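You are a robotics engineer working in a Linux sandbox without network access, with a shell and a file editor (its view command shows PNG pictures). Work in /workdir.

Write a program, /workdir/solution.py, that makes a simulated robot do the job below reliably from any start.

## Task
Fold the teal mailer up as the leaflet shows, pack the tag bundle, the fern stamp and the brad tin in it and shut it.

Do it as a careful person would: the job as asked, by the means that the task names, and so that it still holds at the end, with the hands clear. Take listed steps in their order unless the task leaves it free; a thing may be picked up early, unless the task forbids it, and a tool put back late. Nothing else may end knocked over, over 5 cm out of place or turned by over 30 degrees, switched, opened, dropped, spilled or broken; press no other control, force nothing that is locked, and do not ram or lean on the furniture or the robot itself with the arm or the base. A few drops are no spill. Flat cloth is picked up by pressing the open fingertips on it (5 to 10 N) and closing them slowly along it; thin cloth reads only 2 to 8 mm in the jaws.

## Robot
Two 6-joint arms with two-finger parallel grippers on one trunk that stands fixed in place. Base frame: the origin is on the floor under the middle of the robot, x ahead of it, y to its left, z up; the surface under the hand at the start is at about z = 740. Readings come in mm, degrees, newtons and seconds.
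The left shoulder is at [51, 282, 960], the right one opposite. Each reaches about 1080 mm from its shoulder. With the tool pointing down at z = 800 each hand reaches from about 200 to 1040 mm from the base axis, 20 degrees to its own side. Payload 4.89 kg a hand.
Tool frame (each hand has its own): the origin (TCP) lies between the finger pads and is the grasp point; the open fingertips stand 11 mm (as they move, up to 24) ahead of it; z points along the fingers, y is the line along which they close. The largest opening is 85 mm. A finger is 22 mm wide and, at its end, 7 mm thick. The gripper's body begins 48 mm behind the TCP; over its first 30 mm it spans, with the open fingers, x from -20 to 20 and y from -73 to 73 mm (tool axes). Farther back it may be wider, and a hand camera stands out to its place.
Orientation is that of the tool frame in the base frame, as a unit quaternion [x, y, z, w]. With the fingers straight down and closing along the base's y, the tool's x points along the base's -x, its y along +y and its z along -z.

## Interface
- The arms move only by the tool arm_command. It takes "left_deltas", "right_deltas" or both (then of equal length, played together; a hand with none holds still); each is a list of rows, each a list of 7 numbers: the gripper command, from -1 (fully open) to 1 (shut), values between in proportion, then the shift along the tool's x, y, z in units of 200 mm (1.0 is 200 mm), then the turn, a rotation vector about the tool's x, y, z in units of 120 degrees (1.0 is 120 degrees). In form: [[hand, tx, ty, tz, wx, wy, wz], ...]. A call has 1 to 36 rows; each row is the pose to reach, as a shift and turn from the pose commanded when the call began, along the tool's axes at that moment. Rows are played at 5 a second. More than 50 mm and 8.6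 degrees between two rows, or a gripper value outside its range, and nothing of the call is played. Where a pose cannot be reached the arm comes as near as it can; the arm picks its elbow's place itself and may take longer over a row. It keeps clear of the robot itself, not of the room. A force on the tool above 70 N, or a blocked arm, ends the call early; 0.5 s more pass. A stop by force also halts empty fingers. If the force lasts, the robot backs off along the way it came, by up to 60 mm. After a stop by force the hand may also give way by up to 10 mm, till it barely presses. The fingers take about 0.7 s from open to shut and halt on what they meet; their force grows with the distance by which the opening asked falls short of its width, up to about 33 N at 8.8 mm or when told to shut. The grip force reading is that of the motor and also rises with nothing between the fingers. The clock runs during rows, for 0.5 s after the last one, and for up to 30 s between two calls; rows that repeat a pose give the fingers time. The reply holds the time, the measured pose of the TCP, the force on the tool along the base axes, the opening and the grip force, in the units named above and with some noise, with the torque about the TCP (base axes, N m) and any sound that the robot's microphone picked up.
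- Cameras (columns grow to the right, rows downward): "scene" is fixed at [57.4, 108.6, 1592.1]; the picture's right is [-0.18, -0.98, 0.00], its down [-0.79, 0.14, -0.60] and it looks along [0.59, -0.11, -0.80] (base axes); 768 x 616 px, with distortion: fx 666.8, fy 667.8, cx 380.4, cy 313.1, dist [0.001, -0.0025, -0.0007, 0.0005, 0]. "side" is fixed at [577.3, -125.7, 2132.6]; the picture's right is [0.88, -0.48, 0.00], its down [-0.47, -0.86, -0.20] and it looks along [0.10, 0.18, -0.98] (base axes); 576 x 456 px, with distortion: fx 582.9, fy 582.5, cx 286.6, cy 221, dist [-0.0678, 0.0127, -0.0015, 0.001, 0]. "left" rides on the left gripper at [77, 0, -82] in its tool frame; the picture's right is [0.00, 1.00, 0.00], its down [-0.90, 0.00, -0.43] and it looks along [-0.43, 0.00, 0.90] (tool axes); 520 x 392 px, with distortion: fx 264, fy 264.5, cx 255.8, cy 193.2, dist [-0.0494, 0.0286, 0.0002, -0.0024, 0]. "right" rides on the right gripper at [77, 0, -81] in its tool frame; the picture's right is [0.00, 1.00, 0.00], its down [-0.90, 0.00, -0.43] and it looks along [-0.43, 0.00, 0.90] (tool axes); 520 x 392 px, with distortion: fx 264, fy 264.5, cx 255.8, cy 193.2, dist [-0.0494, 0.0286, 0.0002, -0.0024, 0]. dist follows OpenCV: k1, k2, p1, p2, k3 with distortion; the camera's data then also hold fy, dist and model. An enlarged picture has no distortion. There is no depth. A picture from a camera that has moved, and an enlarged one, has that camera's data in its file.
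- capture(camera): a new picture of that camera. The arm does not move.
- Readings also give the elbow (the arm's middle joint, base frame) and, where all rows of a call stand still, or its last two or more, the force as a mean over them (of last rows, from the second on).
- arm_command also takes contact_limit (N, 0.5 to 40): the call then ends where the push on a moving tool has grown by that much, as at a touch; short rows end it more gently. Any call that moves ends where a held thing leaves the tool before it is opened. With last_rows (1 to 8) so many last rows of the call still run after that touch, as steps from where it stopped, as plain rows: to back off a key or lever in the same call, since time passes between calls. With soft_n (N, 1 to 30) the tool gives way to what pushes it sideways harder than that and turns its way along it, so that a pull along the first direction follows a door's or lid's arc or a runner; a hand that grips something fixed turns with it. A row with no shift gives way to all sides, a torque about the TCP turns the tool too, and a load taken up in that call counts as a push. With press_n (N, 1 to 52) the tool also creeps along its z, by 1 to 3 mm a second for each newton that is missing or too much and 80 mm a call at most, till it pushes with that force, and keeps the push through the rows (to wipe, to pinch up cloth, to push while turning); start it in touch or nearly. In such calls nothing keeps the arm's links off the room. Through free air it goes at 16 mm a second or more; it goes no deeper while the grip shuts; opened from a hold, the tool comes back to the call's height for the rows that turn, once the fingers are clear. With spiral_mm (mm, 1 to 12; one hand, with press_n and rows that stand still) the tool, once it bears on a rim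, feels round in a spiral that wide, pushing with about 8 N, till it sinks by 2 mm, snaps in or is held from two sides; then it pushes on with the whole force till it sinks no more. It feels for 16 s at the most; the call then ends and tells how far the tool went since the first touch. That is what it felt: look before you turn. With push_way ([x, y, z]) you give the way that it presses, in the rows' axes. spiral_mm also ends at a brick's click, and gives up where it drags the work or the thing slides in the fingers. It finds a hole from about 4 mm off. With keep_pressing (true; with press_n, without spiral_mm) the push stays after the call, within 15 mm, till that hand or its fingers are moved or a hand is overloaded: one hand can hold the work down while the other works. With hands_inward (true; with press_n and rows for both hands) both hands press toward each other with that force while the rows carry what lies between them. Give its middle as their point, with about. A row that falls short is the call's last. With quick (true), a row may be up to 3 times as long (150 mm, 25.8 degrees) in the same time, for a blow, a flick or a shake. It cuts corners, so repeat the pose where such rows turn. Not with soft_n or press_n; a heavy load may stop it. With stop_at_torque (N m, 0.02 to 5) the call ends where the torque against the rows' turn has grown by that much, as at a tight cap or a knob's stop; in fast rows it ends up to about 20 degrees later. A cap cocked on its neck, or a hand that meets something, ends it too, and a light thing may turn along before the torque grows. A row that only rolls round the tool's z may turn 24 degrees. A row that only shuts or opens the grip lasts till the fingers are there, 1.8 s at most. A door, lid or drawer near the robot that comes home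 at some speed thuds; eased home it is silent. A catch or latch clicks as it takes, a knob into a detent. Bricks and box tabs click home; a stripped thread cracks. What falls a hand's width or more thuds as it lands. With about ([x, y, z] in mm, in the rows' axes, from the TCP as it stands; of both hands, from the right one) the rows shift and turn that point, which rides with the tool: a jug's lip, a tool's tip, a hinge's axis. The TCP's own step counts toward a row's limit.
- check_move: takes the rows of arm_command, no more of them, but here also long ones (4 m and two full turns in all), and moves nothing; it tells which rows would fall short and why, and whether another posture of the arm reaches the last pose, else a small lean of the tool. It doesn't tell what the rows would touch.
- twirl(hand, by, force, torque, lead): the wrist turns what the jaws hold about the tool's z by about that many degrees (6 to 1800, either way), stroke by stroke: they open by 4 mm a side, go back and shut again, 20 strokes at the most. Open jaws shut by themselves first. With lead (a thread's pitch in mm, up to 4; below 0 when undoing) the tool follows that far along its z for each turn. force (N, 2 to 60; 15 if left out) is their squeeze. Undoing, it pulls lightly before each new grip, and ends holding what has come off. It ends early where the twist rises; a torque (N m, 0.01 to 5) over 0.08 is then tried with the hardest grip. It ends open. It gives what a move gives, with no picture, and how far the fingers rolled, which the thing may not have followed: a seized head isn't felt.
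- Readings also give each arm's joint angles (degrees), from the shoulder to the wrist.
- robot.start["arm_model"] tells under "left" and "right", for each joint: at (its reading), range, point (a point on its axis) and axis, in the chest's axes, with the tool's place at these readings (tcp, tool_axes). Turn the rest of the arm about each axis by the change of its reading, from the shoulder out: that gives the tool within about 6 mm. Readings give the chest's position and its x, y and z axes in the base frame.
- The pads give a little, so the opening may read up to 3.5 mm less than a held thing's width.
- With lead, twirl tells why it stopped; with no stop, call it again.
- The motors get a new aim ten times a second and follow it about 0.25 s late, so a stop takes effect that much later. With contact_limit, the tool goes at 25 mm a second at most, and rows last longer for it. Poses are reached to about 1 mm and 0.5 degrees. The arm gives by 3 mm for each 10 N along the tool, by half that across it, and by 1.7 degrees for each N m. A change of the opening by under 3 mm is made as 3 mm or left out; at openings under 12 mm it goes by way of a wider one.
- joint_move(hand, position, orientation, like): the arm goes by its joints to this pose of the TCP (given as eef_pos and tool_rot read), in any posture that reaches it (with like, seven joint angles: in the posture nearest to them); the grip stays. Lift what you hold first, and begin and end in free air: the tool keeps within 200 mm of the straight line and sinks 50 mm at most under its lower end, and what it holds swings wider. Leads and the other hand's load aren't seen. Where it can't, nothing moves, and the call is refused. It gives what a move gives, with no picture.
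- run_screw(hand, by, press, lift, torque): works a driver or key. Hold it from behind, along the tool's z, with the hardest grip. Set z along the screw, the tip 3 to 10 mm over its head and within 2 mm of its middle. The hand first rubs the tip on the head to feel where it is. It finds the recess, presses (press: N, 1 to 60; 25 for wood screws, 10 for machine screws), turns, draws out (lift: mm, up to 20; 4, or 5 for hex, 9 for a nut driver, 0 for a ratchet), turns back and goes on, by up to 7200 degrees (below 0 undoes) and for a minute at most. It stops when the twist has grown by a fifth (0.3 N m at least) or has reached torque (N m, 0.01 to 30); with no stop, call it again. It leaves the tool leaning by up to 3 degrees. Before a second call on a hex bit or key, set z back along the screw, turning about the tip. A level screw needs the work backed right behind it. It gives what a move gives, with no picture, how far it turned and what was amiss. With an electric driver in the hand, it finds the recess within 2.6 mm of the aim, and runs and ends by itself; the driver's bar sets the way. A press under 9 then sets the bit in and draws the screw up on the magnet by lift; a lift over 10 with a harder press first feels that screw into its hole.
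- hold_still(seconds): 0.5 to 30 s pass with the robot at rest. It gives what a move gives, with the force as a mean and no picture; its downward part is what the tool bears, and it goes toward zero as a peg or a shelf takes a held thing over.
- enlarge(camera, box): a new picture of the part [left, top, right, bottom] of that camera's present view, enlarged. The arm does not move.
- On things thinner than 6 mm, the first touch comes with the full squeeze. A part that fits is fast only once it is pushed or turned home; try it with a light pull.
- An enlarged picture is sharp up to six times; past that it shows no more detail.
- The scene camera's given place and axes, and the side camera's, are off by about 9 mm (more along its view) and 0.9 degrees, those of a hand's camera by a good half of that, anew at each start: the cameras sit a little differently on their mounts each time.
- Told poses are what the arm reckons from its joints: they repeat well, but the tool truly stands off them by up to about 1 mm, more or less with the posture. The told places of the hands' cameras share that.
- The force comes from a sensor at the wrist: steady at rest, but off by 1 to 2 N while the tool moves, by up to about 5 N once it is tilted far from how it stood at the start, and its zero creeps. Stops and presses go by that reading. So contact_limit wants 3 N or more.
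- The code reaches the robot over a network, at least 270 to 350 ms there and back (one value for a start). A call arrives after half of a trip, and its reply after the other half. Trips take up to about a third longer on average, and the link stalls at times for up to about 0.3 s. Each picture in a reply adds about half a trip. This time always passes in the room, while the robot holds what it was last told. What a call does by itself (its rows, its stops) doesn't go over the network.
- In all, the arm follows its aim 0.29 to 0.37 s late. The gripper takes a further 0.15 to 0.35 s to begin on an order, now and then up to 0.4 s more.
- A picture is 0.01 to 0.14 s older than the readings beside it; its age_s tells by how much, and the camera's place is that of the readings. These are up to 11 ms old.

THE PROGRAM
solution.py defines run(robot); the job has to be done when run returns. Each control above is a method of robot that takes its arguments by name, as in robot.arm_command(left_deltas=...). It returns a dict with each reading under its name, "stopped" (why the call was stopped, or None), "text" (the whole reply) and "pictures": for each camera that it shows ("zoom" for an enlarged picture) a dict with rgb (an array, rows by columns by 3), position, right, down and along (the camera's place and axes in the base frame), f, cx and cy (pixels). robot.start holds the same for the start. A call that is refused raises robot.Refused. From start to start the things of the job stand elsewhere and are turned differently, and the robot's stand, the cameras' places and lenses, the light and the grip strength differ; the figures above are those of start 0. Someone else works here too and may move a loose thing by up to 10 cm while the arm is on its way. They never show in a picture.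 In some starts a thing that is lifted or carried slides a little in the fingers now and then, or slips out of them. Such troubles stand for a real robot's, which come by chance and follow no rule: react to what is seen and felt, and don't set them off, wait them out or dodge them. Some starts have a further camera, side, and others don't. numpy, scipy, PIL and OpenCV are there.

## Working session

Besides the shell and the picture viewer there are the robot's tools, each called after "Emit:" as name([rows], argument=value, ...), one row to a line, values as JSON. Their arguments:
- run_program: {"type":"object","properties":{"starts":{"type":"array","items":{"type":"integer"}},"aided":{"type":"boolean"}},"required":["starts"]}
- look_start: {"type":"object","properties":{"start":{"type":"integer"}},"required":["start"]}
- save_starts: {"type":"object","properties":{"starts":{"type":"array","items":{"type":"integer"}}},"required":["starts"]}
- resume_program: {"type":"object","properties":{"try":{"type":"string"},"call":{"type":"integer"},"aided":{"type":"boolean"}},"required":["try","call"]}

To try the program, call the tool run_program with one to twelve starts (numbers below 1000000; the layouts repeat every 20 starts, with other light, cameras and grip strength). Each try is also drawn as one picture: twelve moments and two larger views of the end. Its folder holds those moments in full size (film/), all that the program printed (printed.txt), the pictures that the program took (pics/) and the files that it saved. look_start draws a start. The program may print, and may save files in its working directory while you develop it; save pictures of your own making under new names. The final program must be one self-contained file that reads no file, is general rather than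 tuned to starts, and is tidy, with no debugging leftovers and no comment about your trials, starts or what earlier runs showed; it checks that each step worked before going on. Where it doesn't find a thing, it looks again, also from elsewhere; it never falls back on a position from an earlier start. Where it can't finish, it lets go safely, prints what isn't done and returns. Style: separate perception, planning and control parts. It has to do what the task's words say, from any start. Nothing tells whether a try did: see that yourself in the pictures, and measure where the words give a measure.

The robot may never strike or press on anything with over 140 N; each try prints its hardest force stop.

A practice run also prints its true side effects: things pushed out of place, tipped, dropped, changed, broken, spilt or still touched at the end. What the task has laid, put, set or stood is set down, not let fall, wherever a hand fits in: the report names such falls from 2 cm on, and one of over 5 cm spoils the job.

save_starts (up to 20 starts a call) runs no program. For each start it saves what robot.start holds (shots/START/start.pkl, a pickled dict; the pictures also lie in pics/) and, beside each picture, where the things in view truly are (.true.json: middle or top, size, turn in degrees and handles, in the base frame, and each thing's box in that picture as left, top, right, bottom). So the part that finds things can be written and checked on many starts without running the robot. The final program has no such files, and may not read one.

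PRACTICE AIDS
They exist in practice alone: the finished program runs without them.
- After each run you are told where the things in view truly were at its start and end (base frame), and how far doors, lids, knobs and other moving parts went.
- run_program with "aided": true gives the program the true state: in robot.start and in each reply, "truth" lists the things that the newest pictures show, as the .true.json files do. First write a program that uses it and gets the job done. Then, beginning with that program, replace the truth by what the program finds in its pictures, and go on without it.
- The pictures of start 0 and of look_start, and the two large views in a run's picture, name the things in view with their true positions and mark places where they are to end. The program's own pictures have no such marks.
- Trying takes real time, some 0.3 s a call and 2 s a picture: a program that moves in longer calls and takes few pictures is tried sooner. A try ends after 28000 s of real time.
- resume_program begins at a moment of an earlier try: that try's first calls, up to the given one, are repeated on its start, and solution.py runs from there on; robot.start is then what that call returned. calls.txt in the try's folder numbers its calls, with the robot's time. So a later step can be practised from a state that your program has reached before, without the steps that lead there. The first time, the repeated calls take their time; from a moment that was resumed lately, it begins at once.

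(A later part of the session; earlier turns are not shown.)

```bash
cd /workdir; cat dev/parts/p1_geometry.py dev/parts/p2*.py
```

```text
"""Fold a roll-end mailer from its flat blank, pack three things in it and shut it.

Parts: geometry (the mailer, the robot, the room), perception, planning, control, and the job.
Lengths are in mm, angles in degrees, forces in N.

The mailer's frame has its origin under the middle of the base panel, u to the right, v toward the
lid and z up.  A `side` is -1 for the mailer's left and +1 for its right.
"""
import itertools
import re
from collections import Counter
from contextlib import suppress
from dataclasses import dataclass, field, replace
from functools import cached_property

import cv2
import numpy as np
from scipy import ndimage
from scipy.optimize import least_squares
from scipy.sparse.csgraph import dijkstra
from scipy.spatial.distance import cdist
from scipy.spatial.transform import Rotation

# ======================================================================================
# Geometry
# ======================================================================================

TABLE_Z = 740.0
HANDS = ("left", "right")
SIDES = (-1, 1)
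U, V, UP = np.eye(3)


class Trouble(Exception):
    """A step did not go as planned."""


def other(hand):
    return "left" if hand == "right" else "right"


def unit(vector):
    return np.asarray(vector, float) / np.linalg.norm(vector)


def sin(degrees):
    return np.sin(np.radians(degrees))


def cos(degrees):
    return np.cos(np.radians(degrees))


def wrap(degrees):
    return (degrees + 180.0) % 360.0 - 180.0


def heading(degrees):
    return np.array([cos(degrees), sin(degrees), 0.0])


def turn(axis, degrees):
    """Rotation matrix about a unit axis."""
    x, y, z = axis
    cross = np.array([[0.0, -z, y], [z, 0.0, -x], [-y, x, 0.0]])
    return np.eye(3) + sin(degrees) * cross + (1 - cos(degrees)) * cross @ cross


def leaning(toward, degrees):
    """The upright direction, tipped toward a level direction."""
    return UP * cos(degrees) + np.asarray(toward, float) * sin(degrees)


def outside_by(points, outline):
    """How far 2-D points lie outside a convex outline (below 0 inside)."""
    outline = np.asarray(outline, float)
    along = np.roll(outline, -1, axis=0) - outline
    offset = points[..., None, :] - outline
    share = np.clip((offset * along).sum(-1) / (along * along).sum(-1), 0, 1)
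    distance = np.linalg.norm(offset - share[..., None] * along, axis=-1).min(-1)
    hand = offset[..., 0] * along[:, 1] - offset[..., 1] * along[:, 0]
    return np.where((hand > 0).all(-1) | (hand < 0).all(-1), -distance, distance)


def rectangle(left, near, right, far):
    return [(left, near), (right, near), (right, far), (left, far)]


class Frame:
    """Axes (as columns) and an origin, both in the base frame."""

    def __init__(self, axes, origin):
        self.axes, self.origin = axes, origin

    def point(self, local):
        return self.origin + np.asarray(local, float) @ self.axes.T

    def vector(self, local):
        return np.asarray(local, float) @ self.axes.T

    def local(self, point):
        return (np.asarray(point, float) - self.origin) @ self.axes


@dataclass(frozen=True)
class Place(Frame):
    """A frame that lies on the table."""
    x: float
    y: float
    yaw: float

    @cached_property
    def axes(self):
        return turn(UP, self.yaw)

    @cached_property
    def origin(self):
        return np.array([self.x, self.y, TABLE_Z])

    def at(self, place):
        return replace(self, x=place.x, y=place.y, yaw=place.yaw)

    def place(self, x, y, yaw):
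        """The place that has these coordinates in this frame."""
        return Place(*self.point((x, y, 0))[:2], wrap(self.yaw + yaw))

    def distance(self, place):
        """How far apart two places are, a degree counting as two millimetres."""
        return np.hypot(self.x - place.x, self.y - place.y) + 2 * abs(wrap(self.yaw - place.yaw))


# ---- the mailer ----------------------------------------------------------------------

CARD = 3.0
HALF_DEPTH = 51.5
WALL = 67.0
LID = 99.8
EAR_HINGE = 85.0
EAR = 47.0
SIDE_HINGE = 88.2
WALL_TOP = 6.9
INNER_WALL = 65.3
WING_HINGE = 77.0
LID_HINGE = np.array([0.0, HALF_DEPTH, WALL + CARD / 2])


@dataclass(frozen=True)
class Panel:
    """A stiff part of the blank: the panel it hangs on, its hinge and its outline, all as laid flat."""
    parent: object
    hinge: tuple
    outward: tuple
    outline: list


def blank_panels():
    def mirrored(outline, su, sv=1):
        return [(su * u, sv * v) for u, v in outline]

    tuck = [(71.5, 218.3), (71.5, 256), (65, 271.5), (49.5, 278)]
    ear = [(85, 55.2), (131.5, 55.2), (131.5, 101), (108, 115.5), (85, 116)]
    wing = [(77, 122), (85, 122), (112, 138), (134, 164), (134, 191), (77, 211)]
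    inner = [(162.1, -48.9), (227.4, -46), (227.4, 46), (162.1, 48.9)]
    panels = {
        "base": Panel(None, (0, 0), (0, 1), rectangle(-88.2, -51.5, 88.2, 51.5)),
        "front": Panel("base", (0, -51.5), (0, -1), rectangle(-85, -118.4, 85, -51.5)),
        "back": Panel("base", (0, 51.5), (0, 1), rectangle(-85, 51.5, 85, 118.5)),
        "lid": Panel("back", (0, 118.5), (0, 1), rectangle(-77, 118.5, 77, 218.3)),
        "tuck": Panel("lid", (0, 218.3), (0, 1), tuck + mirrored(tuck[::-1], -1)),
    }
    for s in SIDES:
        out = (s, 0)
        panels["front ear", s] = Panel("front", (s * 85, 0), out, mirrored(ear, s, -1))
        panels["back ear", s] = Panel("back", (s * 85, 0), out, mirrored(ear, s))
        panels["wing", s] = Panel("lid", (s * 77, 0), out, mirrored(wing, s))
        panels["outer", s] = Panel("base", (s * 88.2, 0), out, mirrored(rectangle(88.2, -52.9, 155.2, 52.9), s))
        panels["top", s] = Panel(("outer", s), (s * 155.2, 0), out, mirrored(rectangle(155.2, -50, 162.1, 50), s))
        panels["inner", s] = Panel(("top", s), (s * 162.1, 0), out, mirrored(inner, s))
    return panels


PANELS = blank_panels()
OUTLINES = {name: np.column_stack([p.outline, np.zeros(len(p.outline))]) for name, p in PANELS.items()}


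@dataclass(frozen=True)
class Mailer(Place):
    """Where the mailer lies and how far its hinges are folded (0 where not named)."""
    angles: dict = field(default_factory=dict)

    def angle(self, name):
        return self.angles.get(name, 0.0)

    def folded(self, angles):
        return replace(self, angles={**self.angles, **angles})

    @cached_property
    def panels(self):
        """For each panel the frame in which its mid-plane has the coordinates of the flat blank."""
        frames = {None: Frame(self.axes, self.origin + UP * CARD / 2)}
        for name, panel in PANELS.items():
            frames[name] = parent = frames[panel.parent]
            if self.angle(name):
                fold = turn((panel.outward[1], -panel.outward[0], 0.0), self.angle(name))
                hinge = np.array([*panel.hinge, 0.0])
                frames[name] = Frame(parent.axes @ fold, parent.point(hinge - fold @ hinge))
        del frames[None]
        return frames

    def loose_hinges(self):
        """The hinges that are bent and not held by a finished side wall."""
        held = [(part, side) for side in SIDES if self.angle(("outer", side)) > 80
                for part in ("outer", "top", "inner", "front ear", "back ear")]
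        return [name for name, angle in self.angles.items() if abs(angle) > 3 and name not in held]

    def corners(self):
        return np.vstack([frame.point(OUTLINES[name]) for name, frame in self.panels.items()])

    def clearance(self, balls):
        """How far each ball is from the panels that stand up from the table."""
        gap = np.full(balls.shape[:-1], np.inf)
        for name, frame in self.panels.items():
            if frame.point(OUTLINES[name])[:, 2].max() > TABLE_Z + 10:
                local = frame.local(balls[..., :3])
                nearest = np.clip(local, OUTLINES[name].min(0), OUTLINES[name].max(0))
                gap = np.minimum(gap, np.linalg.norm(local - nearest, axis=-1) - CARD / 2 - balls[..., 3])
        return gap


# ---- the things to pack, and the room ------------------------------------------------

@dataclass(frozen=True, eq=False)
class Face:
    """One way for a thing to lie: its size then, and the coloured patches of its top.

    `mark` is where along the thing its most striking patch lies.
    """
    size: tuple
    patches: list
    round: bool = False
    mark: float = 0.0


@dataclass(frozen=True)
class Lying(Place):
    """Where a thing lies, and with which face up."""
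    face: Face

    def corners(self, grown=0.0):
        return self.point((np.array(self.face.size) + grown) * list(itertools.product((-0.5, 0.5), (-0.5, 0.5), (0, 1))))


@dataclass(frozen=True)
class Item:
    """A thing to pack: the ways it may lie, the usual one first, its place in the tray and the hand's lean there."""
    faces: list
    spot: tuple
    lean: float


def disc(radius):
    return [radius * heading(angle)[:2] for angle in range(0, 360, 20)]


def banded(half_width, taper=0):
    """The tag bundle's patches."""
    tip = [(-34, half_width), (-45, half_width - taper), (-45, taper - half_width), (-34, -half_width)]
    return [("buff", tip + [(-7, -half_width), (-7, half_width)]), ("pink", rectangle(-7, -half_width, 27, half_width)),
            ("buff", rectangle(27, -half_width, 45, half_width))]


def edge_up(length, height):
    """The stamp with the edges of its block and its rubber up."""
    return Face((length, 17, height), [("buff", rectangle(-length / 2, -8.5, length / 2, 4.5)),
                                       ("red", rectangle(-length / 2, 4.5, length / 2, 8.5))])


ITEMS = {
    "tag bundle": Item([Face((90, 44, 16), banded(22, 10), mark=10), Face((90, 16, 44), banded(8), mark=10)],
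                       spot=(14, 2, 90), lean=12),
    "fern stamp": Item([*(Face((46, 32, 17), [(colour, rectangle(-23, -16, 23, 16))]) for colour in ("buff", "red")),
                        edge_up(46, 32), edge_up(32, 46)], spot=(-15, -23, 0), lean=3),
    "brad tin": Item([Face((44, 44, 16), [("purple", disc(19.5))], round=True),
                      Face((44, 44, 16), [("plain", disc(18))], round=True)], spot=(-15, 22, 0), lean=20),
}

TABLE_OUTLINE = rectangle(-435, -265, 435, 265)
LEAFLET_SIZE, LEAFLET_SLOPE = (420, 305), 60


def solid(frame, faces):
    """A convex body, from the outward normal and the offset of each of its faces in a frame."""
    normals = frame.vector([normal for normal, _ in faces])
    return normals, np.array([offset for _, offset in faces]) + normals @ frame.origin


def block(frame, half_x, half_y, top):
    return solid(frame, [(U, half_x), (-U, half_x), (V, half_y), (-V, half_y), (UP, top)])


@dataclass(frozen=True)
class Scene:
    """What is known of the room. The table's y points to the wall behind it, the leaflet's y to its back.

    `items` holds the places of the things that lie on the table, `packed` the names of those in the tray.
    """
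    table: Place = None
    leaflet: Place = None
    mailer: Mailer = None
    items: dict = field(default_factory=dict)
    packed: frozenset = frozenset()

    @cached_property
    def solids(self):
        solids = [block(Place(0, 0, 0), 160, 520, 65)]
        solids += [block(item, *np.multiply(item.face.size, (0.5, 0.5, 1))) for item in self.items.values()]
        if self.table:
            right, back = TABLE_OUTLINE[2]
            wall, door = solid(self.table, [(-V, -back)]), solid(self.table, [(-V, 60 - back), (U, -right - 300)])
            bench = solid(self.table, [(-U, -right - 80), (UP, 260)])
            leaflet = solid(self.leaflet, [(U, LEAFLET_SIZE[0] / 2), (-U, LEAFLET_SIZE[0] / 2), (-V, 0),
                                           (leaning(-V, LEAFLET_SLOPE), 0), (UP, LEAFLET_SIZE[1] * sin(LEAFLET_SLOPE))])
            solids += [wall, door, bench, leaflet]
        return solids

    def clearance(self, balls):
        """How far each ball is from the furniture and the loose items."""
        gaps = [(balls[..., :3] @ normals.T - offsets).max(-1) for normals, offsets in self.solids]
        return np.min(gaps, axis=0) - balls[..., 3]

    def on_table(self, points):
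        """How far points lie within the table's edges."""
        return -outside_by(self.table.local(points)[..., :2], TABLE_OUTLINE)

    def without(self, item):
        return replace(self, items={name: place for name, place in self.items.items() if name != item})

    def with_item(self, item, place):
        return replace(self, items={**self.items, item: place}, packed=self.packed - {item})

    def with_packed(self, item):
        return replace(self.without(item), packed=self.packed | {item})


# ---- the robot -----------------------------------------------------------------------

OPEN = 85.0
SHOULDER = np.array([60.0, -420.0, 960.0])
UPPER_ARM, FOREARM, WRIST_OFFSET, WRIST_DROP, TOOL_LENGTH = 425.0, 392.0, 134.0, 100.0, 242.0
JOINT_LOW = np.array([-170.0, -95, 2, -66, 12, -175])
JOINT_HIGH = np.array([170.0, 112, 158, 273, 168, 175])
MIRROR = np.array([1.0, -1.0, 1.0])
HAND_CAMERA = np.array([77.0, 0.0, -82.0])


def finger_reach(opening):
    """How far the fingertips stand ahead of the TCP."""
    return 24.0 - (57.2 - np.sqrt(57.2 ** 2 - ((opening - 10.0) / 2) ** 2)) * 13 / 14


@dataclass(frozen=True, eq=False)
class Pose:
    """A tool pose in the base frame, with the opening of the fingers."""
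    position: np.ndarray
    axes: np.ndarray
    opening: float

    def moved(self, shift):
        return replace(self, position=self.position + shift)

    def drawn_back(self, distance):
        return self.moved(-distance * self.axes[:, 2])

    def opened(self, opening):
        return replace(self, opening=opening)

    def tips(self):
        return self.position + self.axes[:, 2] * finger_reach(self.opening)

    def toward(self, goal, share):
        spin = Rotation.from_matrix(self.axes.T @ goal.axes).as_rotvec()
        return Pose(self.position + (goal.position - self.position) * share,
                    self.axes @ Rotation.from_rotvec(spin * share).as_matrix(), goal.opening)

    def angle_to(self, goal):
        return np.degrees(np.arccos(np.clip((np.trace(self.axes.T @ goal.axes) - 1) / 2, -1, 1)))


def tool_at(frame, tips, back, across, opening, flip=1, finger=0):
    """The pose whose fingertips lie at `tips`, given like the directions in `frame`.

    The hand stands off along `back` and closes along `across`; flip = -1 turns it half round.
    With finger = +1 or -1 the pad on that side of `across` is put there, not the middle of the two.
    """
    z = -unit(back)
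    y = unit(across - z * (z @ across))
    position = np.asarray(tips, float) - finger * opening / 2 * y - finger_reach(opening) * z
    y = y * flip
    x = np.array([y[1] * z[2] - y[2] * z[1], y[2] * z[0] - y[0] * z[2], y[0] * z[1] - y[1] * z[0]])
    return Pose(frame.point(position), frame.axes @ np.column_stack([x, y, z]), opening)


def dot(a, b):
    return (a * b).sum(-1)


def arm_plane(swing):
    """The level directions along and across the plane that the arm bends in."""
< truncated lines 409-593 >
....linalg.norm(b - a) / spacing)
        points += [a + (b - a) * (k + 0.5) / count for k in range(count)]
        directions += [unit(b - a)] * count
    return np.array(points), np.array(directions)


def area_samples(outline, spacing=22.0):
    low, high = outline.min(0), outline.max(0)
    counts = np.round((high - low)[:2] / spacing).astype(int)
    points = [low + (high - low) * ((i + 0.5) / counts[0], (j + 0.5) / counts[1], 0)
              for i in range(counts[0]) for j in range(counts[1])]
    points = np.reshape(points, (-1, 3))
    return points[outside_by(points[:, :2], outline[:, :2]) < 0]


EDGE_SAMPLES = {name: edge_samples(outline) for name, outline in OUTLINES.items()}
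AREA_SAMPLES = {name: area_samples(outline) for name, outline in OUTLINES.items()}


def near_faces(view, mailer):
    """For each panel the offset from its mid-plane to the face that the camera sees."""
    return {name: UP * CARD / 2 * np.sign(frame.local(view.position)[2]) for name, frame in mailer.panels.items()}


def silhouette(view, mailer):
    faces = near_faces(view, mailer)
    return view.fill(frame.point(OUTLINES[name] + faces[name]) for name, frame in mailer.panels.items())


def overlap(views, mailer):
    """How well the model's silhouette agrees with the teal around it: 1 if wholly, 0 if not at all."""
    both = either = 0
    for view in views:
        model = silhouette(view, mailer)
        around = cv2.dilate(model.view(np.uint8), np.ones((15, 15), np.uint8)) > 0
        both += (model & view.teal).sum()
        either += ((model | view.teal) & around & ~view.hidden).sum()
    return both / max(either, 1)


def search_mailer(views, mailer, half_size, half_turn):
    """The place within a window at which most of the model falls on teal."""
    shape = mailer.local(np.vstack([frame.point(AREA_SAMPLES[name]) for name, frame in mailer.panels.items()]))
    shape = shape[::max(1, len(shape) // 120)]
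    score = template_score([(view, view.vote(view.teal), shape, np.ones(len(shape))) for view in views])
    return search(score, mailer, half_size, half_turn, [(16, 6), (4, 1.5)])[0]


def likeliest(views, models):
    """The model with most teal, and least else, in its silhouette; where the pictures do not tell, the first or last."""
    votes = [view.vote(view.teal) for view in views]
    scores = [sum(vote[silhouette(view, model)].sum() for view, vote in zip(views, votes)) for model in models]
    scores[0] += 150
    scores[-1] += 100
    return models[np.argmax(scores)]


def match_edges(view, mailer, reach):
    """Pair points on the model's silhouette with the nearest teal boundary within `reach` pixels."""
    faces = near_faces(view, mailer)
    mask = silhouette(view, mailer)
    offsets = np.arange(-reach - 3.0, reach + 3.1, 0.5)
    matches = []
    for name, frame in mailer.panels.items():
        local, directions = EDGE_SAMPLES[name]
        local = local + faces[name]
        pixels = view.project(frame.point(local))
        tangents = view.project(frame.point(local + directions)) - pixels
        normals = tangents[:, ::-1] * (1, -1) / np.maximum(np.linalg.norm(tangents, axis=1), 1e-6)[:, None]
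        ahead, behind = (np.array([view.sample(mask, pixels + s * k * normals) for k in (2, 3, 5)]) for s in SIDES[::-1])
        normals = np.where(ahead[0, :, None], -normals, normals)
        on_rim = (ahead[:2].all(0) & ~behind.any(0)) | (behind[:2].all(0) & ~ahead.any(0))
        lines = pixels[:, None] + offsets[:, None] * normals[:, None]
        profile = view.sample(view.greenness, lines, order=1)
        teal = view.sample(view.teal, lines)
        drop = (profile[:, :-12] - profile[:, 12:]) * (teal[:, :-12] & ~teal[:, 12:])
        slope = (profile[:, 4:-8] - profile[:, 8:-4]) * (drop > 10) * np.exp(-(offsets[6:-6] / (2 * reach)) ** 2)
        window = slope.argmax(1)[:, None] + np.arange(13)
        step = np.take_along_axis(profile, window, 1)
        share = np.clip((step - step[:, -1:]) / np.maximum(step[:, :1] - step[:, -1:], 1), 0, 1)
        found = offsets[window[:, 0]] + 0.5 * (share.sum(1) - 0.5)
        unseen = np.take_along_axis(view.sample(view.hidden, lines), window, 1).any(1)
        good = on_rim & (slope.max(1) > 3) & ~unseen & view.shows(pixels + found[:, None] * normals, 4)
        if good.any():
            matches.append((name, local[good], normals[good], dot(pixels, normals)[good] + found[good]))
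    return matches


def fit_mailer(views, mailer, unsure=(), mounts=None, cameras=(), reaches=(10, 5, 3)):
    """Fit the model's silhouette to the pictures by its place, its loose hinges and the mounts of some cameras.

    The hinges named as `unsure` give more readily than the others.
    """
    hinges = mailer.loose_hinges()
    mount_spread = np.array([0.6, 0.6, 0.6, 6.0, 6.0, 6.0])
    first = 3 + len(hinges)
    values = np.concatenate([[mailer.x, mailer.y, mailer.yaw], [mailer.angle(name) for name in hinges],
                             *(mounts.get(camera, np.zeros(6)) for camera in cameras)])
    prior = np.concatenate([values[:first], np.zeros(6 * len(cameras))])
    spread = np.concatenate([[20.0, 20.0, 10.0], [2.5 if name in unsure else 1.0 for name in hinges],
                             np.tile(mount_spread, len(cameras))])

    def model(values):
        for camera, error in zip(cameras, values[first:].reshape(-1, 6)):
            mounts[camera] = error.copy()
        for view in views:
            if view.camera in cameras:
                view.mount(mounts[view.camera])
        return Mailer(*values[:3], {**mailer.angles, **dict(zip(hinges, values[3:first]))})

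    def misfit(values, matches, scale):
        frames = model(values).panels
        errors = [dot(view.project(frames[name].point(local)), normals) - found
                  for view, found_here in zip(views, matches) for name, local, normals, found in found_here]
        tamed = [np.sign(error) * scale * np.sqrt(np.log1p((error / scale) ** 2)) for error in errors]
        return np.concatenate(tamed + [(values - prior) / spread])

    for reach in reaches:
        mailer = model(values)
        matches = [match_edges(view, mailer, reach) for view in views]
        values = least_squares(misfit, values, args=(matches, reach / 4), x_scale=spread, max_nfev=10).x
    return model(values)


# ---- the room and the items ----------------------------------------------------------

def find_table(views, near, half_size, half_turn):
    """The table's top, which is bluer than the floor, the wall and the bench around it."""
    rim, directions = edge_samples(np.column_stack([TABLE_OUTLINE, np.zeros(4)]), 45)
    blues = [np.where(view.hidden | view.teal, np.nan, np.log(view.rgb[..., 2] + 10)) for view in views]

    def contrast(gap):
        def score(origins, axes):
            inner, outer = (origins[:, None] + (rim + s * gap * np.cross(UP, directions)) @ axes.T for s in (1, -1))
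            steps = [view.read(blue, inner, np.nan) - view.read(blue, outer, np.nan) for view, blue in zip(views, blues)]
            return np.nansum(np.clip(steps, -0.1, 0.4), axis=(0, 2))
        return score

    table = search(contrast(14), near, half_size, half_turn, [(16, 2)])[0]
    table = search(contrast(4), table, 24, 2, [(4, 0.5)])[0]
    return table if table.local(np.zeros(3))[1] < 0 else table.place(0, 0, 180)


def find_leaflet(views, table):
    """The middle of the leaflet's foot, from its three rows of three green drawings on bare paper."""
    drawn = [(a + da, b + db) for a in (-135, 0, 135) for b in (54, 138, 222) for da in (-18, 18) for db in (-12, 12)]
    bare = [(a, b) for a in (-198, -70, 70, 198) for b in (30, 75, 120, 160, 250)]
    bare += [(a, b) for a in (-160, -110, -25, 25, 110, 160) for b in (4, 285)]
    points = np.array([(a, b * cos(LEAFLET_SLOPE), b * sin(LEAFLET_SLOPE)) for a, b in drawn + bare])
    weights = np.array([1.0] * len(drawn) + [-1.0] * len(bare))
    score = template_score([(view, view.vote(view.greenness > 0), points, weights) for view in views])
    return search(score, table, 350, 40, [(12, 4), (3, 1)])[0]


def colour_masks(view, table, near):
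    """Where a view shows the colours of the items' tops, with the table's colour taken as white.

    Only brightness tells a top from the sides under it, so there is one set of masks for each depth of shade.
    The tin's bare bottom has the table's colour; it shows as a plain patch within a rim.
    """
    ground = level_grid(table.x, table.y, 500, 10)
    pixels = view.project(ground[outside_by(table.local(ground)[:, :2], TABLE_OUTLINE) < -10])
    pixels = pixels[view.shows(pixels) & ~view.sample(view.hidden | view.teal, pixels)].astype(int)
    colours = view.rgb[pixels[:, 1], pixels[:, 0]] if len(pixels) > 20 else np.full((1, 3), np.inf)
    white = np.median(colours[colours[:, 2] >= np.median(colours[:, 2])], axis=0)
    red, green, blue = cv2.split(cv2.GaussianBlur(view.rgb / white.astype(np.float32), (0, 0), 0.7))
    hues = {"buff": ((blue < 0.87 * green) & (red > 0.95 * green) & (red < 1.33 * green), 0.5),
            "pink": ((red > 1.33 * green) & (blue > 0.85 * green) & (blue < 1.25 * green), 0.33),
            "red": ((red > 1.7 * green) & (blue < 1.1 * green), 0.2),
            "purple": ((blue > 1.22 * green) & (red > 1.1 * green), 0.2)}
    brightness = np.log(view.rgb.mean(-1) + 20)
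    rims = np.hypot(*np.gradient(cv2.GaussianBlur(brightness, (0, 0), 1.2) - cv2.GaussianBlur(brightness, (0, 0), 5)))
    spread = 1 + 2 * int(2.5 * view.focal[0] / np.linalg.norm(view.position - near.origin))
    rims = cv2.dilate((rims > 0.012).view(np.uint8), np.ones((spread, spread), np.uint8)) > 0
    plain = ~(rims | view.teal | hues["red"][0] | hues["pink"][0] | hues["purple"][0]) | view.hidden
    return [{"plain": plain, **{colour: hue & (green > light * least) for colour, (hue, least) in hues.items()}}
            for light in (1.0, 0.75, 0.55)]


def item_template(face, spacing, height):
    """For each patch its colour, points on and around it, and weights: 1 in all on the patches, -1 around them."""
    patches = []
    for colour, outline in face.patches:
        low, high = np.min(outline, axis=0) - 6, np.max(outline, axis=0) + 6
        counts = np.round((high - low) / spacing).astype(int)
        points = low + (np.indices(counts).reshape(2, -1).T + 0.5) / counts * (high - low)
        points = points[outside_by(points, outline) < 6]
        patches.append((colour, np.column_stack([points, np.full(len(points), height + face.size[2])]),
                        np.clip(-outside_by(points, outline) * 2 / spacing, -1, 1)))
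    weights = np.concatenate([weights for _, _, weights in patches])
    on, around = weights[weights > 0].sum(), -weights[weights < 0].sum()
    return [(colour, points, weights / np.where(weights > 0, on, around)) for colour, points, weights in patches]


class ItemFinder:
    """Finds items in the parts of some views that `sights` leaves free, on something of a given height."""

    def __init__(self, views, sights, table, near, height):
        self.views, self.near, self.height = views, near, height
        self.masks = [[{colour: np.where(sight, mask, colour == "plain").astype(np.float32)
                        for colour, mask in shade.items()} for shade in colour_masks(view, table, near)]
                      for view, sight in zip(views, sights)]

    def likeness(self, face, spacing, shades=slice(None)):
        """A function that tells for each view how well it shows a face at a set of places."""
        template = item_template(face, spacing, self.height)
        scores = [[template_score([(view, shade[colour], points, weights) for colour, points, weights in template])
                   for shade in masks[shades]] for view, masks in zip(self.views, self.masks)]
        return lambda *places: np.array([np.max([score(*places) for score in view], axis=0) for view in scores])

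    def match(self, face, half_size):
        """The best place for a face, and its likeness there in each view."""
        coarse, fine = self.likeness(face, 7, slice(1, 2) if half_size > 150 else slice(None)), self.likeness(face, 2.5)
        half_turn = 0 if face.round else 180
        place = search(lambda *places: (coarse(*places) ** 3).sum(0), Lying(0, 0, 0, face).at(self.near),
                       half_size, half_turn, [(6, 15)])[0]
        guesses = [place, place.at(place.place(2 * face.mark, 0, 180))] if face.mark else [place]
        place = max((search(lambda *places: fine(*places).sum(0), guess, 6, half_turn / 15, [(2, 4), (0.5, 1)])
                     for guess in guesses), key=lambda found: found[1])[0]
        return place, fine(place.origin[None], place.axes)[:, 0]

    def find(self, faces, half_size):
        """How and where an item lies within a window, or None."""
        best, most = None, 0.0
        for face in faces:
            place, likeness = self.match(face, half_size)
            ItemFinder.log.append((face, place, likeness))
            if likeness.max() > 0.5 and (likeness ** 2).sum() > most:
                best, most = place, (likeness ** 2).sum()
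            if face is faces[0] and np.sum(likeness > 0.65) >= 2:
                break
        return best
    log = []


def table_finder(views, scene, name, near):
    """For an item on the table: the leaflet, the mailer and the other items are left out of sight."""
    top = scene.table.point([(x - 4 * np.sign(x), y - 4 * np.sign(y), 0) for x, y in TABLE_OUTLINE])
    leaflet = scene.leaflet.point([(s * (LEAFLET_SIZE[0] / 2 + 8), -5, 0) + up * leaning(V, 90 - LEAFLET_SLOPE)
                                   for s in SIDES for up in (0, LEAFLET_SIZE[1] + 8)])
    bodies = [leaflet, *(item.corners(5) for item in scene.without(name).items.values())]
    if scene.packed:
        bodies.append(tray_rim(scene.mailer))
    return ItemFinder(views, [view.fill([top]) & ~view.fill(bodies) for view in views], scene.table, near, 0)


def tray_rim(mailer):
    return mailer.point([(u, v, WALL) for u, v in rectangle(-SIDE_HINGE, -HALF_DEPTH, SIDE_HINGE, HALF_DEPTH)])


def find_near(views, scene, name):
    """An item's place, if it still lies about where it did."""
    last = scene.items[name]
    return table_finder(views, scene, name, last).find([last.face], 18)


def find_on_table(views, scene, name):
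    return table_finder(views, scene, name, scene.table).find(ITEMS[name].faces, 500)


def find_in_tray(views, scene, name):
    """An item's place in the tray, apart from the items that were packed before it."""
    found = {}
    for sought in ITEMS:
        bodies = [item.corners(5) + CARD * UP for item in found.values() if item]
        sights = [view.fill([tray_rim(scene.mailer)]) & ~view.fill(bodies) for view in views]
        found[sought] = ItemFinder(views, sights, scene.table, scene.mailer, CARD).find(ITEMS[sought].faces, 66)
        if sought == name:
            return found[name]
```

```bash
cd /workdir; sed -n 404,482p dev/parts/p1_geometry.py; sed -n 1,115p dev/parts/p2_perception.py
```

```text
    return (a * b).sum(-1)


def arm_plane(swing):
    """The level directions along and across the plane that the arm bends in."""
    zero = np.zeros_like(swing)
    return np.stack([cos(swing), sin(swing), zero], -1), np.stack([-sin(swing), cos(swing), zero], -1)


def inverse_kinematics(hand, poses):
    """Joint angles with the elbow up, one row a pose; NaN where it is out of reach."""
    mirror = MIRROR if hand == "left" else np.ones(3)
    position = np.array([p.position for p in poses]) * mirror
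    x, z = (np.array([p.axes[:, k] for p in poses]) * mirror for k in (0, 2))
    wrist = position - TOOL_LENGTH * z - SHOULDER
    with np.errstate(invalid="ignore"):
        swing = np.degrees(np.arctan2(wrist[:, 1], wrist[:, 0])
                           - np.arcsin(WRIST_OFFSET / np.hypot(wrist[:, 0], wrist[:, 1])))
        along, across = arm_plane(swing)
        pitch = np.arctan2(-dot(z, along), -z[:, 2])
        drop = along * np.cos(pitch)[:, None] - UP * np.sin(pitch)[:, None]
        out, up = dot(wrist - WRIST_DROP * drop, along), (wrist - WRIST_DROP * drop)[:, 2]
        elbow = np.arccos((out ** 2 + up ** 2 - UPPER_ARM ** 2 - FOREARM ** 2) / (2 * UPPER_ARM * FOREARM))
        lift = np.arctan2(out, up) - np.arctan2(FOREARM * np.sin(elbow), UPPER_ARM + FOREARM * np.cos(elbow))
        tilt = np.arccos(np.clip(dot(z, across), -1, 1))
    roll = np.arctan2(dot(np.cross(-drop, x), z), dot(-drop, x))
    return np.column_stack([swing, np.degrees(np.column_stack([lift, elbow, lift + elbow - pitch, tilt, roll]))])


def forward_kinematics(hand, joints):
    """Tool positions and axes, and balls (x, y, z, radius) that cover the arm, one set a row of joints."""
    along, across = arm_plane(joints[:, 0])
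    lift, bend, wrist_bend, tilt, roll = (joints[:, k, None] for k in range(1, 6))
    elbow = SHOULDER + UPPER_ARM * (sin(lift) * along + cos(lift) * UP)
    wrist1 = elbow + FOREARM * (sin(lift + bend) * along + cos(lift + bend) * UP)
    pitch = lift + bend - wrist_bend
    drop = along * cos(pitch) - UP * sin(pitch)
    z = across * cos(tilt) - (UP * cos(pitch) + along * sin(pitch)) * sin(tilt)
    x = -drop * cos(roll) - np.cross(z, drop) * sin(roll)
    wrist2 = wrist1 + WRIST_OFFSET * across
    wrist3 = wrist2 + WRIST_DROP * drop
    links = [(SHOULDER + 138 * across, elbow + 138 * across, 58, 6), (elbow + 150 * across, elbow, 58, 3),
             (elbow + 7 * across, wrist1 + 7 * across, 42, 8), (wrist1 - 15 * across, wrist2, 42, 4),
             (wrist2 - 20 * drop, wrist3, 42, 4), (wrist3 - 20 * z, wrist3 + 100 * z, 42, 4)]
    mirror = MIRROR if hand == "left" else np.ones(3)
    centres = np.concatenate([np.linspace(a, b, n, axis=1) for a, b, _, n in links], 1) * mirror
    radii = np.broadcast_to(np.concatenate([np.full(n, r) for _, _, r, n in links]), centres.shape[:2])
    x, z = x * mirror, z * mirror
    return (wrist3 * mirror + TOOL_LENGTH * z, np.stack([x, np.cross(z, x), z], -1),
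            np.concatenate([centres, radii[..., None]], -1))


FINGER_BALLS = 14


def hand_balls(opening, load):
    """Balls in the tool frame that cover the hand and a held thing that is `load` long.

    The last FINGER_BALLS cover that thing, the fingers and their links.
    """
    tip, half, spread = finger_reach(opening), opening / 2, opening / OPEN
    balls = [(0, 0, -120, 40), (78, 0, -97, 25), (52, 0, -114, 13), (-38, 0, -104, 20)]
    for s in SIDES:
        balls += [(0, s * (half + 4), tip - 9, 10), (0, s * (half + 6), tip - 26, 12),
                  (0, s * (half + 17), tip - 48, 15), (0, s * (38 + 20 * spread), -45 - 10 * spread, 16),
                  (0, s * (48 + 9 * spread), -65 - 12 * spread, 17), (0, s * 20, -75, 24),
                  (s * (load / 2 - 18), 0, 12, 22) if load else balls[0]]
    return np.array(balls, float)


def body_balls(hand, joints, openings, load=0):
    """Balls that cover arm and hand, one set a row of joints."""
    position, axes, arm = forward_kinematics(hand, joints)
    shapes = {opening: hand_balls(opening, load) for opening in set(openings)}
    balls = np.array([shapes[opening] for opening in openings])
    balls[..., :3] = balls[..., :3] @ axes.transpose(0, 2, 1) + position[:, None]
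    return np.concatenate([arm, balls], 1)


# ======================================================================================
# Perception
# ======================================================================================

class View:
    """An undistorted picture, what is teal in it, and where the robot may hide something."""

    def __init__(self, camera, picture, robot_balls, mounts):
        self.camera = camera
        self.focal = np.array([picture["f"], picture.get("fy", picture["f"])], float)
        self.middle = np.array([picture["cx"], picture["cy"]], float)
        lens = np.array([[self.focal[0], 0, self.middle[0]], [0, self.focal[1], self.middle[1]], [0, 0, 1]])
        self.height, self.width = picture["rgb"].shape[:2]
        maps = cv2.initUndistortRectifyMap(lens, np.array(picture.get("dist", np.zeros(5)), float), None, lens,
                                           (self.width, self.height), cv2.CV_32FC1)
        self.rgb = cv2.remap(np.ascontiguousarray(picture["rgb"]), *maps, cv2.INTER_LINEAR,
                             borderMode=cv2.BORDER_REPLICATE).astype(np.float32)
        self.told_position = np.array(picture["position"], float)
        self.told_axes = np.array([picture["right"], picture["down"], picture["along"]], float)
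        self.mount(mounts.get(camera, np.zeros(6)))
        red, green, blue = cv2.split(cv2.GaussianBlur(self.rgb, (0, 0), 0.8))
        self.greenness = green - red
        self.teal = (green > 1.3 * red + 4) & (blue < 1.15 * green) & (blue > 0.65 * green)
        self.hidden = self.cover(robot_balls) & ~self.teal

    def mount(self, error):
        """Correct the camera's told place by a turn and a shift in its own frame."""
        self.axes = Rotation.from_rotvec(np.radians(error[:3])).as_matrix() @ self.told_axes
        self.position = self.told_position + error[3:] @ self.told_axes

    def project(self, points):
        seen = (points - self.position) @ self.axes.T
        return seen[..., :2] / np.maximum(seen[..., 2:], 5.0) * self.focal + self.middle

    def back_project(self, pixels, z):
        """The points at height z that pixels show."""
        flat = (np.asarray(pixels, float) - self.middle) / self.focal
        rays = np.concatenate([flat, np.ones_like(flat[..., :1])], -1) @ self.axes
        return self.position + rays * (z - self.position[2]) / np.minimum(rays[..., 2:], -1e-3)

    def shows(self, pixels, border=0):
        return ((pixels >= border) & (pixels <= np.array([self.width, self.height]) - 1 - border)).all(-1)

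    def sample(self, image, pixels, order=0):
        return ndimage.map_coordinates(image, [pixels[..., 1], pixels[..., 0]], order=order, mode="nearest")

    def fill(self, polygons):
        mask = np.zeros((self.height, self.width), np.uint8)
        for polygon in polygons:
            corners = np.clip(self.project(polygon), -2e4, 2e4) * 16
            cv2.fillConvexPoly(mask, cv2.convexHull(corners.astype(np.int32)), 1, shift=4)
        return mask > 0

    def cover(self, balls):
        """The part of the picture that balls cover, with a margin."""
        ring = np.array([heading(a)[:2] for a in range(0, 360, 30)])
        discs = []
        for *centre, radius in balls:
            sight = centre - self.position
            if sight @ self.axes[2] > 0.5 * radius and np.linalg.norm(sight) > 1.5 * radius:
                right = unit(np.cross(self.axes[1], sight))
                discs.append(centre + (1.15 * radius + 2) * ring @ np.array([right, np.cross(unit(sight), right)]))
        return self.fill(discs)

    def read(self, image, points, outside=0.0):
        """The values of an image of this view where it shows a 2-D array of points."""
        pixels = self.project(points).astype(np.float32)
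        return cv2.remap(image.astype(np.float32, copy=False), pixels[..., 0], pixels[..., 1], cv2.INTER_LINEAR,
                         borderValue=outside)

    def vote(self, mask):
        """+1 where a mask holds, -1 where it does not, 0 where the robot may be in the way."""
        return np.where(self.hidden, 0, np.where(mask, 1, -1)).astype(np.float32)


def level_grid(x, y, half_size, step):
    """Points on the table's plane in a square about (x, y)."""
    ticks = np.arange(-half_size, half_size + step / 2, step)
    return np.array([(x + dx, y + dy, TABLE_Z) for dx in ticks for dy in ticks])


def search(score, place, half_size, half_turn, steps):
    """The best place within a window and its score, on ever finer grids of (mm, degrees).

    score(origins, axes) rates a set of places that are turned alike.
    """
    for step, turn_step in steps:
        origins = level_grid(place.x, place.y, half_size, step)
        yaws = place.yaw + np.arange(-half_turn, half_turn + turn_step / 2, turn_step)
        scores = np.array([score(origins, turn(UP, yaw)) for yaw in yaws])
        row, column = np.unravel_index(scores.argmax(), scores.shape)
        place = place.at(Place(*origins[column, :2], wrap(yaws[row])))
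        half_size, half_turn = 1.5 * step, min(half_turn, turn_step)
    return place, scores.max()


def template_score(evidence):
    """A score for `search` from (view, image, points of the template, their weights)."""
    def score(origins, axes):
        return sum(view.read(image, origins[:, None] + points @ axes.T) @ weights
                   for view, image, points, weights in evidence)
    return score


# ---- the mailer ----------------------------------------------------------------------

def edge_samples(outline, spacing=6.0):
    """Points along an outline, and its direction there."""
    points, directions = [], []
    for a, b in zip(outline, np.roll(outline, -1, axis=0)):
        count = int(np.linalg.norm(b - a) / spacing)
        points += [a + (b - a) * (k + 0.5) / count for k in range(count)]
        directions += [unit(b - a)] * count
    return np.array(points), np.array(directions)
```

```bash
cd /workdir; sed -n 1,400p dev/parts/p3_planning.py
```

```text
# ======================================================================================
# Planning
# ======================================================================================

# ---- grips: the ways to put a hand to the work ---------------------------------------

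@dataclass(frozen=True, eq=False)
class Grip:
    """key_poses() samples a grip's path, from where the hand waits before it begins."""
    mailer: Mailer
    flip: int
    clear_of_card = slice(0, 1)  # which of the arm's balls have to keep off upright card

    def footing(self):
        """The points that need the table under them."""
        return [self.mailer.origin]


@dataclass(frozen=True, eq=False)
class Lookout(Grip):
    """The hand points at the mailer from above."""
    azimuth: float
    roll: float
    distance: float = 300.0
    clear_of_card = slice(None)

    def key_poses(self):
        corners = self.mailer.local(self.mailer.corners())
        middle = (corners.min(0) + corners.max(0)) * (0.5, 0.35, 0.35)
        back = leaning(heading(self.azimuth), 27)
        return [tool_at(self.mailer, middle + self.distance * back, back, heading(self.azimuth + self.roll), OPEN,
                        self.flip)]


@dataclass(frozen=True, eq=False)
class Press(Grip):
    """Two spread fingertips hold flat card down on the table."""
    spot: tuple
    azimuth: float
    lean: float
    force = 28
    clear_of_card = slice(None)

    def pose(self, lift):
        return tool_at(self.mailer, (*self.spot, CARD + 11 * sin(self.lean) + lift),
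                       leaning(heading(self.azimuth), self.lean), heading(self.azimuth + 90), 60, self.flip)

    def key_poses(self):
        return [self.pose(90), self.pose(45), self.pose(0)]


@dataclass(frozen=True, eq=False)
class RimPress(Grip):
    """Two fingertips hold the tray down by the top of a side wall."""
    side: int
    force = 25

    def pose(self, lift):
        return tool_at(self.mailer, (self.side * 92, -22, 69 + lift), leaning(self.side * U, 25), V, 36, self.flip)

    def key_poses(self):
        return [self.pose(50).moved(self.mailer.vector(self.side * 50 * U)), self.pose(0)]


@dataclass(frozen=True, eq=False)
class Pinch(Grip):
    """The fingers take upright card from above."""
    tips: tuple
    across: np.ndarray

    def pose(self, opening, lift=0):
        return tool_at(self.mailer, self.tips + lift * UP, UP, self.across, 0, self.flip).opened(opening)

    def key_poses(self):
        return [self.pose(32, 90), self.pose(32)]


@dataclass(frozen=True, eq=False)
class Slide(Pinch):
    """A pinch that takes the mailer through some places."""
    places: list

    def along(self, opening):
        return [replace(self, mailer=self.mailer.at(place)).pose(opening) for place in self.places]

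    def key_poses(self):
        return [self.pose(32, 90), *self.along(32)[::2]]


@dataclass(frozen=True, eq=False)
class FlapGrip(Grip):
    """A fingertip at the free edge of a flap that lies flat; the hand stands over the card."""
    hinge: np.ndarray
    outward: np.ndarray
    length: float
    most: float

    def pose(self, out, height, lean=3.5, opening=OPEN):
        return tool_at(self.mailer, self.hinge + out * self.outward + height * UP, leaning(self.outward, lean),
                       self.outward, opening, self.flip, finger=1)

    def scoop(self, out, height):
        return self.pose(out, max(height, 4.5), 25, 30)

    def push(self, angle):
        """The fingertip behind the flap, which stands at `angle`."""
        along, behind = np.array([cos(angle), sin(angle)]), 1.5 * np.array([sin(angle), 1 - cos(angle)])
        inset = along if angle >= 65 else np.array([sin(25), cos(25)])
        return self.scoop(*(self.length * along + behind - 12 * inset))

    def key_poses(self):
        return [self.pose(self.length + 6, 100), self.pose(self.length + 6, 0), self.scoop(self.length + 12, 6),
                *(self.push(angle) for angle in np.linspace(45, self.most, 4))]

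    def footing(self):
        reach = self.hinge + (self.length + 13) * self.outward
        return self.mailer.point([reach + s * 11 * np.cross(UP, self.outward) for s in SIDES])


@dataclass(frozen=True, eq=False)
class SideGrip(FlapGrip):
    """The path that lifts a side flap and rolls it over the ears into the tray.

    Of the two creases at the wall's top, the one that gives first takes most of the fold, and the tab reaches its
    slot only if that is the outer one. So the finger stands the flap up straight and then wipes low across it.
    """
    # the inner finger's distance from the tray's middle and its height, the opening, and the hand's outward lean
    READY = (235, 110, 50, 30)
    STANDING = ((218, 66, 50, 30), (187, 83, 50, 30), (168, 99, 50, 30), (147, 108, 50, 30), (117, 96, 50, 30))
    WIPING = ((96, 81, 50, 30), (86, 80, 50, 27), (76, 79, 50, 20), (66, 77, 50, 10), (54, 70, 50, 0),
              (45, 54, 50, 0), (47, 44, 46, 0))
    # The finger rises as it pushes the inner wall home, or the wall's foot would jam on the base.
    FLATTENING = ((55, 30, 38), (60, 14, 33), (76, 27, 33), (76, 27, 17), (84, 27, 0))

    @classmethod
    def on(cls, mailer, side):
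        return cls(mailer, -side, np.array([side * 158.6, -5, 0]), side * U, 68.8, 80)

    @property
    def side(self):
        return int(self.outward[0])

    def push(self, angle):
        """The fingertip behind the inner wall while the outer wall stands at `angle`."""
        def way(degrees):
            return np.array([cos(degrees), sin(degrees)])
        slope = 1.5 * angle
        edge = (np.array([SIDE_HINGE - abs(self.hinge[0]), 1.5]) + WALL * way(angle) + WALL_TOP * way(1.25 * angle)
                + INNER_WALL * way(slope) + 1.5 * way(slope - 90))
        return self.scoop(*(edge - 14 * way(max(slope, 65))))

    def over(self, out, height, opening, lean=0, v=-10):
        """The hand with the pad of its inner finger `out` from the tray's middle."""
        return tool_at(self.mailer, (self.side * out, v, height), leaning(self.outward, lean), -U, opening,
                       finger=self.side)

    def key_poses(self):
        return super().key_poses() + [self.over(*row) for row in (self.STANDING[0], *self.WIPING[::3], self.FLATTENING[1])]


@dataclass(frozen=True, eq=False)
class BackEarGrip(Grip):
    """The fingers hold a creased back ear and lever the back wall up with it, stroke by stroke."""
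    side: int
    # the hand's lean from the wall's normal, the fingertips along and out from the wall, the wall's angle at the
    # stroke's end, and the angle that it springs back to
    STROKES = ((25, 28, 12, 53, 21), (46, 16, 18, 75, 32), (60, 7, 27, 87, None))

    def pose(self, stroke, angle, opening):
        lean, along, out = self.STROKES[stroke][:3]
        wall = self.mailer.folded({"back": angle}).panels["back"]
        return tool_at(wall, (self.side * EAR_HINGE, HALF_DEPTH + along, out), leaning(V, lean), -U, 0).opened(opening)

    def key_poses(self):
        return [self.pose(0, 0, 35).drawn_back(80), self.pose(0, 0, 35), self.pose(0, 53, 0), self.pose(1, 21, 35),
                self.pose(2, 32, 35), self.pose(2, 87, 0), self.pose(2, 87, 25).drawn_back(90)]


class EarHold(BackEarGrip):
    """The end of the last stroke, where the hand stays till a side wall locks the back wall."""

    def key_poses(self):
        return super().key_poses()[-2:-1]


@dataclass(frozen=True, eq=False)
class Fork(Grip):
    """The fingers straddle a flap that is clear of the table, and turn with it."""
    name: object
    tips: tuple
    back: np.ndarray
    most: float
    rest: float
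    sidestep: float = 0.0

    def pose(self, angle, opening, clear=0.0):
        """With `clear` from 0 to 1 the fingers draw off the flap."""
        shift = clear * (65 * self.back + self.sidestep * np.append(PANELS[self.name].outward, 0))
        flap = self.mailer.folded({self.name: angle}).panels[self.name]
        return tool_at(flap, self.tips + shift, self.back, UP, 6, self.flip).opened(opening)

    def key_poses(self):
        now = self.mailer.angle(self.name)
        return [self.pose(now, 38, 1), *(self.pose(angle, 6) for angle in np.linspace(now, self.most, 4)),
                self.pose(self.rest, 30, 1)]


@dataclass(frozen=True, eq=False)
class WingSqueeze(Grip):
    """From the side, the fingers close round a half folded wing and the lid and fold it flat."""
    side: int
    PATH = ((165, 30, 8), (120, 30, 6), (85, 32, 5), (62, 34, 4), (56, 22, 3), (52, 12, 2), (50, 0, 0))

    def pose(self, out, before, behind):
        """The fingers' pads stand `before` and `behind` the lid."""
        return tool_at(self.mailer.panels["lid"], (self.side * out, 170.5, (before - behind) / 2),
                       V + self.side * U, UP, before + behind, self.flip)

    def key_poses(self):
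        return [self.pose(*self.PATH[k]) for k in (0, 3, -1)]


@dataclass(frozen=True, eq=False)
class LidGrip(Grip):
    """One finger bends the tuck flap in and the other brings the lid down, till the flap is in the tray."""
    along: float
    # the lid's angle and the tuck flap's
    TUCKING = ((4, 35), (20, 48), (28, 62), (35, 75), (38, 90), (42, 105), (47, 115), (54, 116), (61, 115), (67, 112))
    # the lid's angle, the finger's distance from the lid's end, the hand's lean and its opening
    SHUTTING = ((68, 45, 15, 58), (69, 45, 10, 72), (70, 45, 5, 85), (74, 40, 0, 85), (80, 35, 0, 85),
                (85, 30, 0, 85), (89, 25, 0, 85), (92, 25, 0, 85), (94, 25, 0, 85))

    def on_lid(self, lid, from_end):
        return LID_HINGE + self.along * U + (LID - from_end) * leaning(-V, lid) + 1.5 * leaning(-V, lid - 90)

    def tucking(self, lid, tuck, lift=0):
        facing = lid + tuck - 90
        end = LID_HINGE + self.along * U + LID * leaning(-V, lid)
        front = end + (37 - max(0, lid - 45) / 4) * leaning(-V, lid + tuck) + 1.5 * leaning(-V, facing)
        span = self.on_lid(lid, 45) - front
        lean, opening = np.degrees(np.arctan2(span[2], span[1])), np.linalg.norm(span)
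        if lean < 0:
            from_end = (end[2] - front[2]) / cos(lid)
            lean, opening = 0, (self.on_lid(lid, from_end) - front)[1] if from_end > 5 else 70
        front = front + (lift + 7 * max(0, sin(lean - facing))) * leaning(-V, facing)
        return tool_at(self.mailer, front, leaning(-V, lean), leaning(-V, lean + 90), opening, self.flip, finger=1)

    def shutting(self, lid, from_end, lean, opening):
        return tool_at(self.mailer, self.on_lid(lid, from_end), leaning(-V, lean), leaning(-V, lean + 90), opening,
                       self.flip, finger=-1)

    def key_poses(self):
        return [self.tucking(*self.TUCKING[0], 10).moved(50 * UP), *(self.tucking(*row) for row in self.TUCKING[::3]),
                self.shutting(*self.SHUTTING[-1])]


@dataclass(frozen=True, eq=False)
class ItemGrip(Grip):
    """The hand takes an item leaning as it has to in the tray, where it fits only when closing along u."""
    name: str
    size: tuple
    pick: Place
    clear_of_card = slice(-FINGER_BALLS)

    width = property(lambda self: self.size[1] if ITEMS[self.name].spot[2] else self.size[0])
    length = property(lambda self: sum(self.size[:2]) - self.width)
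    wide = property(lambda self: self.width + 18)
    loose = property(lambda self: self.width + 5)
    tight = property(lambda self: self.width - 12)

    def over(self, place, height, opening):
        lean = ITEMS[self.name].lean
        return tool_at(place, (0, 0, 3 + 11 * sin(lean) + height), leaning(-V, lean), -U, self.width).opened(opening)

    def taking(self, height, opening):
        return self.over(self.pick, height, opening)

    def putting(self, height, opening):
        return self.over(self.mailer.place(*ITEMS[self.name].spot[:2], 0), CARD + height, opening)

    def shoving(self, along, height):
        """The shut fingers in the tray, level with the item."""
        return tool_at(self.mailer, (along, ITEMS[self.name].spot[1], 9 + height), leaning(-V, 12), -U, 0)

    def key_poses(self):
        return [self.taking(90, self.wide), self.taking(0, self.wide),
                self.putting(90, self.width), self.putting(0, self.width)]


# ---- the steps of the job ------------------------------------------------------------

FLIPS = (1, -1)


def presses(mailer, side, us, vs, azimuths):
    """Ways to hold the blank down, given for work on its right side."""
    return [Press(mailer, flip, (side * u, v), 90 + side * (azimuth - 90), lean)
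            for v, u, azimuth, lean, flip in itertools.product(vs, us, azimuths, (20, 35), FLIPS)]


def rim_presses(mailer, side):
    return [RimPress(mailer, -side, side)]


def standbys(mailer):
    """Places for a hand that has nothing to hold."""
    return [Lookout(mailer, flip, azimuth, 90, distance) for distance in (380, 520)
            for azimuth in (180, 0, 150, 30, 210, -30) for flip in FLIPS]


FLAT, RAISED, SPRUNG, LOCKED = (0, 0, 0), (33, 4, 6), (50, 40, 68), (90, 90, 90)


def side_wall(side, shape=LOCKED):
    return {(part, side): angle for part, angle in zip(("outer", "top", "inner"), shape)}


@dataclass(frozen=True)
class Step:
    """`result` holds the angles that a step leaves; it is done when they are no more than `leeway` short.

    works(scene) lists grips for the working hand, holds(mailer) grips for the other one.
    """
    side: int
    leeway = 15

    def __str__(self):
        return self.words.format("left" if self.side < 0 else "right")

    def done(self, scene):
        return all(scene.mailer.angle(name) > angle - self.leeway for name, angle in self.result.items())

    def ready(self, scene):
        return True

    def outcomes(self):
        """The angles that the step may leave, the intended ones first."""
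        return [self.result] + [{name: short} for name, angle in self.result.items() for short in range(0, angle, 6)]

    def after(self, scene):
        return replace(scene, mailer=scene.mailer.folded(self.outcomes()[0]))

    def shapes(self, mailer):
        """The shapes of the mailer that the holding hand has to keep clear of."""
        return [mailer, mailer.folded(self.result)]


class FrontWall(Step):
    words, result = "fold the front wall up", {"front": 89}

    def outcomes(self):
        """Folding the wall far over bends its ears back."""
        return [{**self.result, **{("front ear", side): -20 for side in SIDES}}] + super().outcomes()[1:]

    def works(self, scene):
        return [FlapGrip(scene.mailer, flip, np.array([self.side * 45, -HALF_DEPTH, 0]), -V, WALL, 156) for flip in FLIPS]

    def holds(self, mailer):
        return presses(mailer, self.side, (-35, -50), (36,), (130, 110, 150, 90))

    def shapes(self, mailer):
        return [mailer.folded({"front": angle}) for angle in (88, 145)]


class FrontEar(Step):
    words = "fold the {} front ear in"
    result = property(lambda self: {("front ear", self.side): 87})

    def works(self, scene):
        return [Fork(scene.mailer, flip, ("front ear", self.side), (self.side * 121, -81.5, 0), -V, 150, 88)
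                for flip in FLIPS]

    def holds(self, mailer):
        return presses(mailer, self.side, (-30, -50), (30, 45), (150, 180, 120))


class BackEar(Step):
    words = "crease the {} back ear"
    result = property(lambda self: {("back ear", self.side): 89})

    def works(self, scene):
        return [FlapGrip(scene.mailer, flip, np.array([self.side * EAR_HINGE, 80, 0]), self.side * U, EAR, 168)
                for flip in FLIPS]

    def holds(self, mailer):
        return presses(mailer, self.side, (-30, -50), (60, 45), (180, 150, 210, 120))


class BackWall(Step):
    """The back wall springs back, so one hand keeps it up till the other has locked it with a side wall."""
    words = "raise the back wall and roll a side wall in"
    result = property(lambda self: {"back": 90, **side_wall(self.side)})

    def done(self, scene):
        return any(SideWall(side).done(scene) for side in SIDES)

    def outcomes(self):
        return [self.result] + [{"back": back, **side_wall(self.side, shape)}
                                for back in range(0, 90, 8) for shape in (FLAT, RAISED, SPRUNG)]
```

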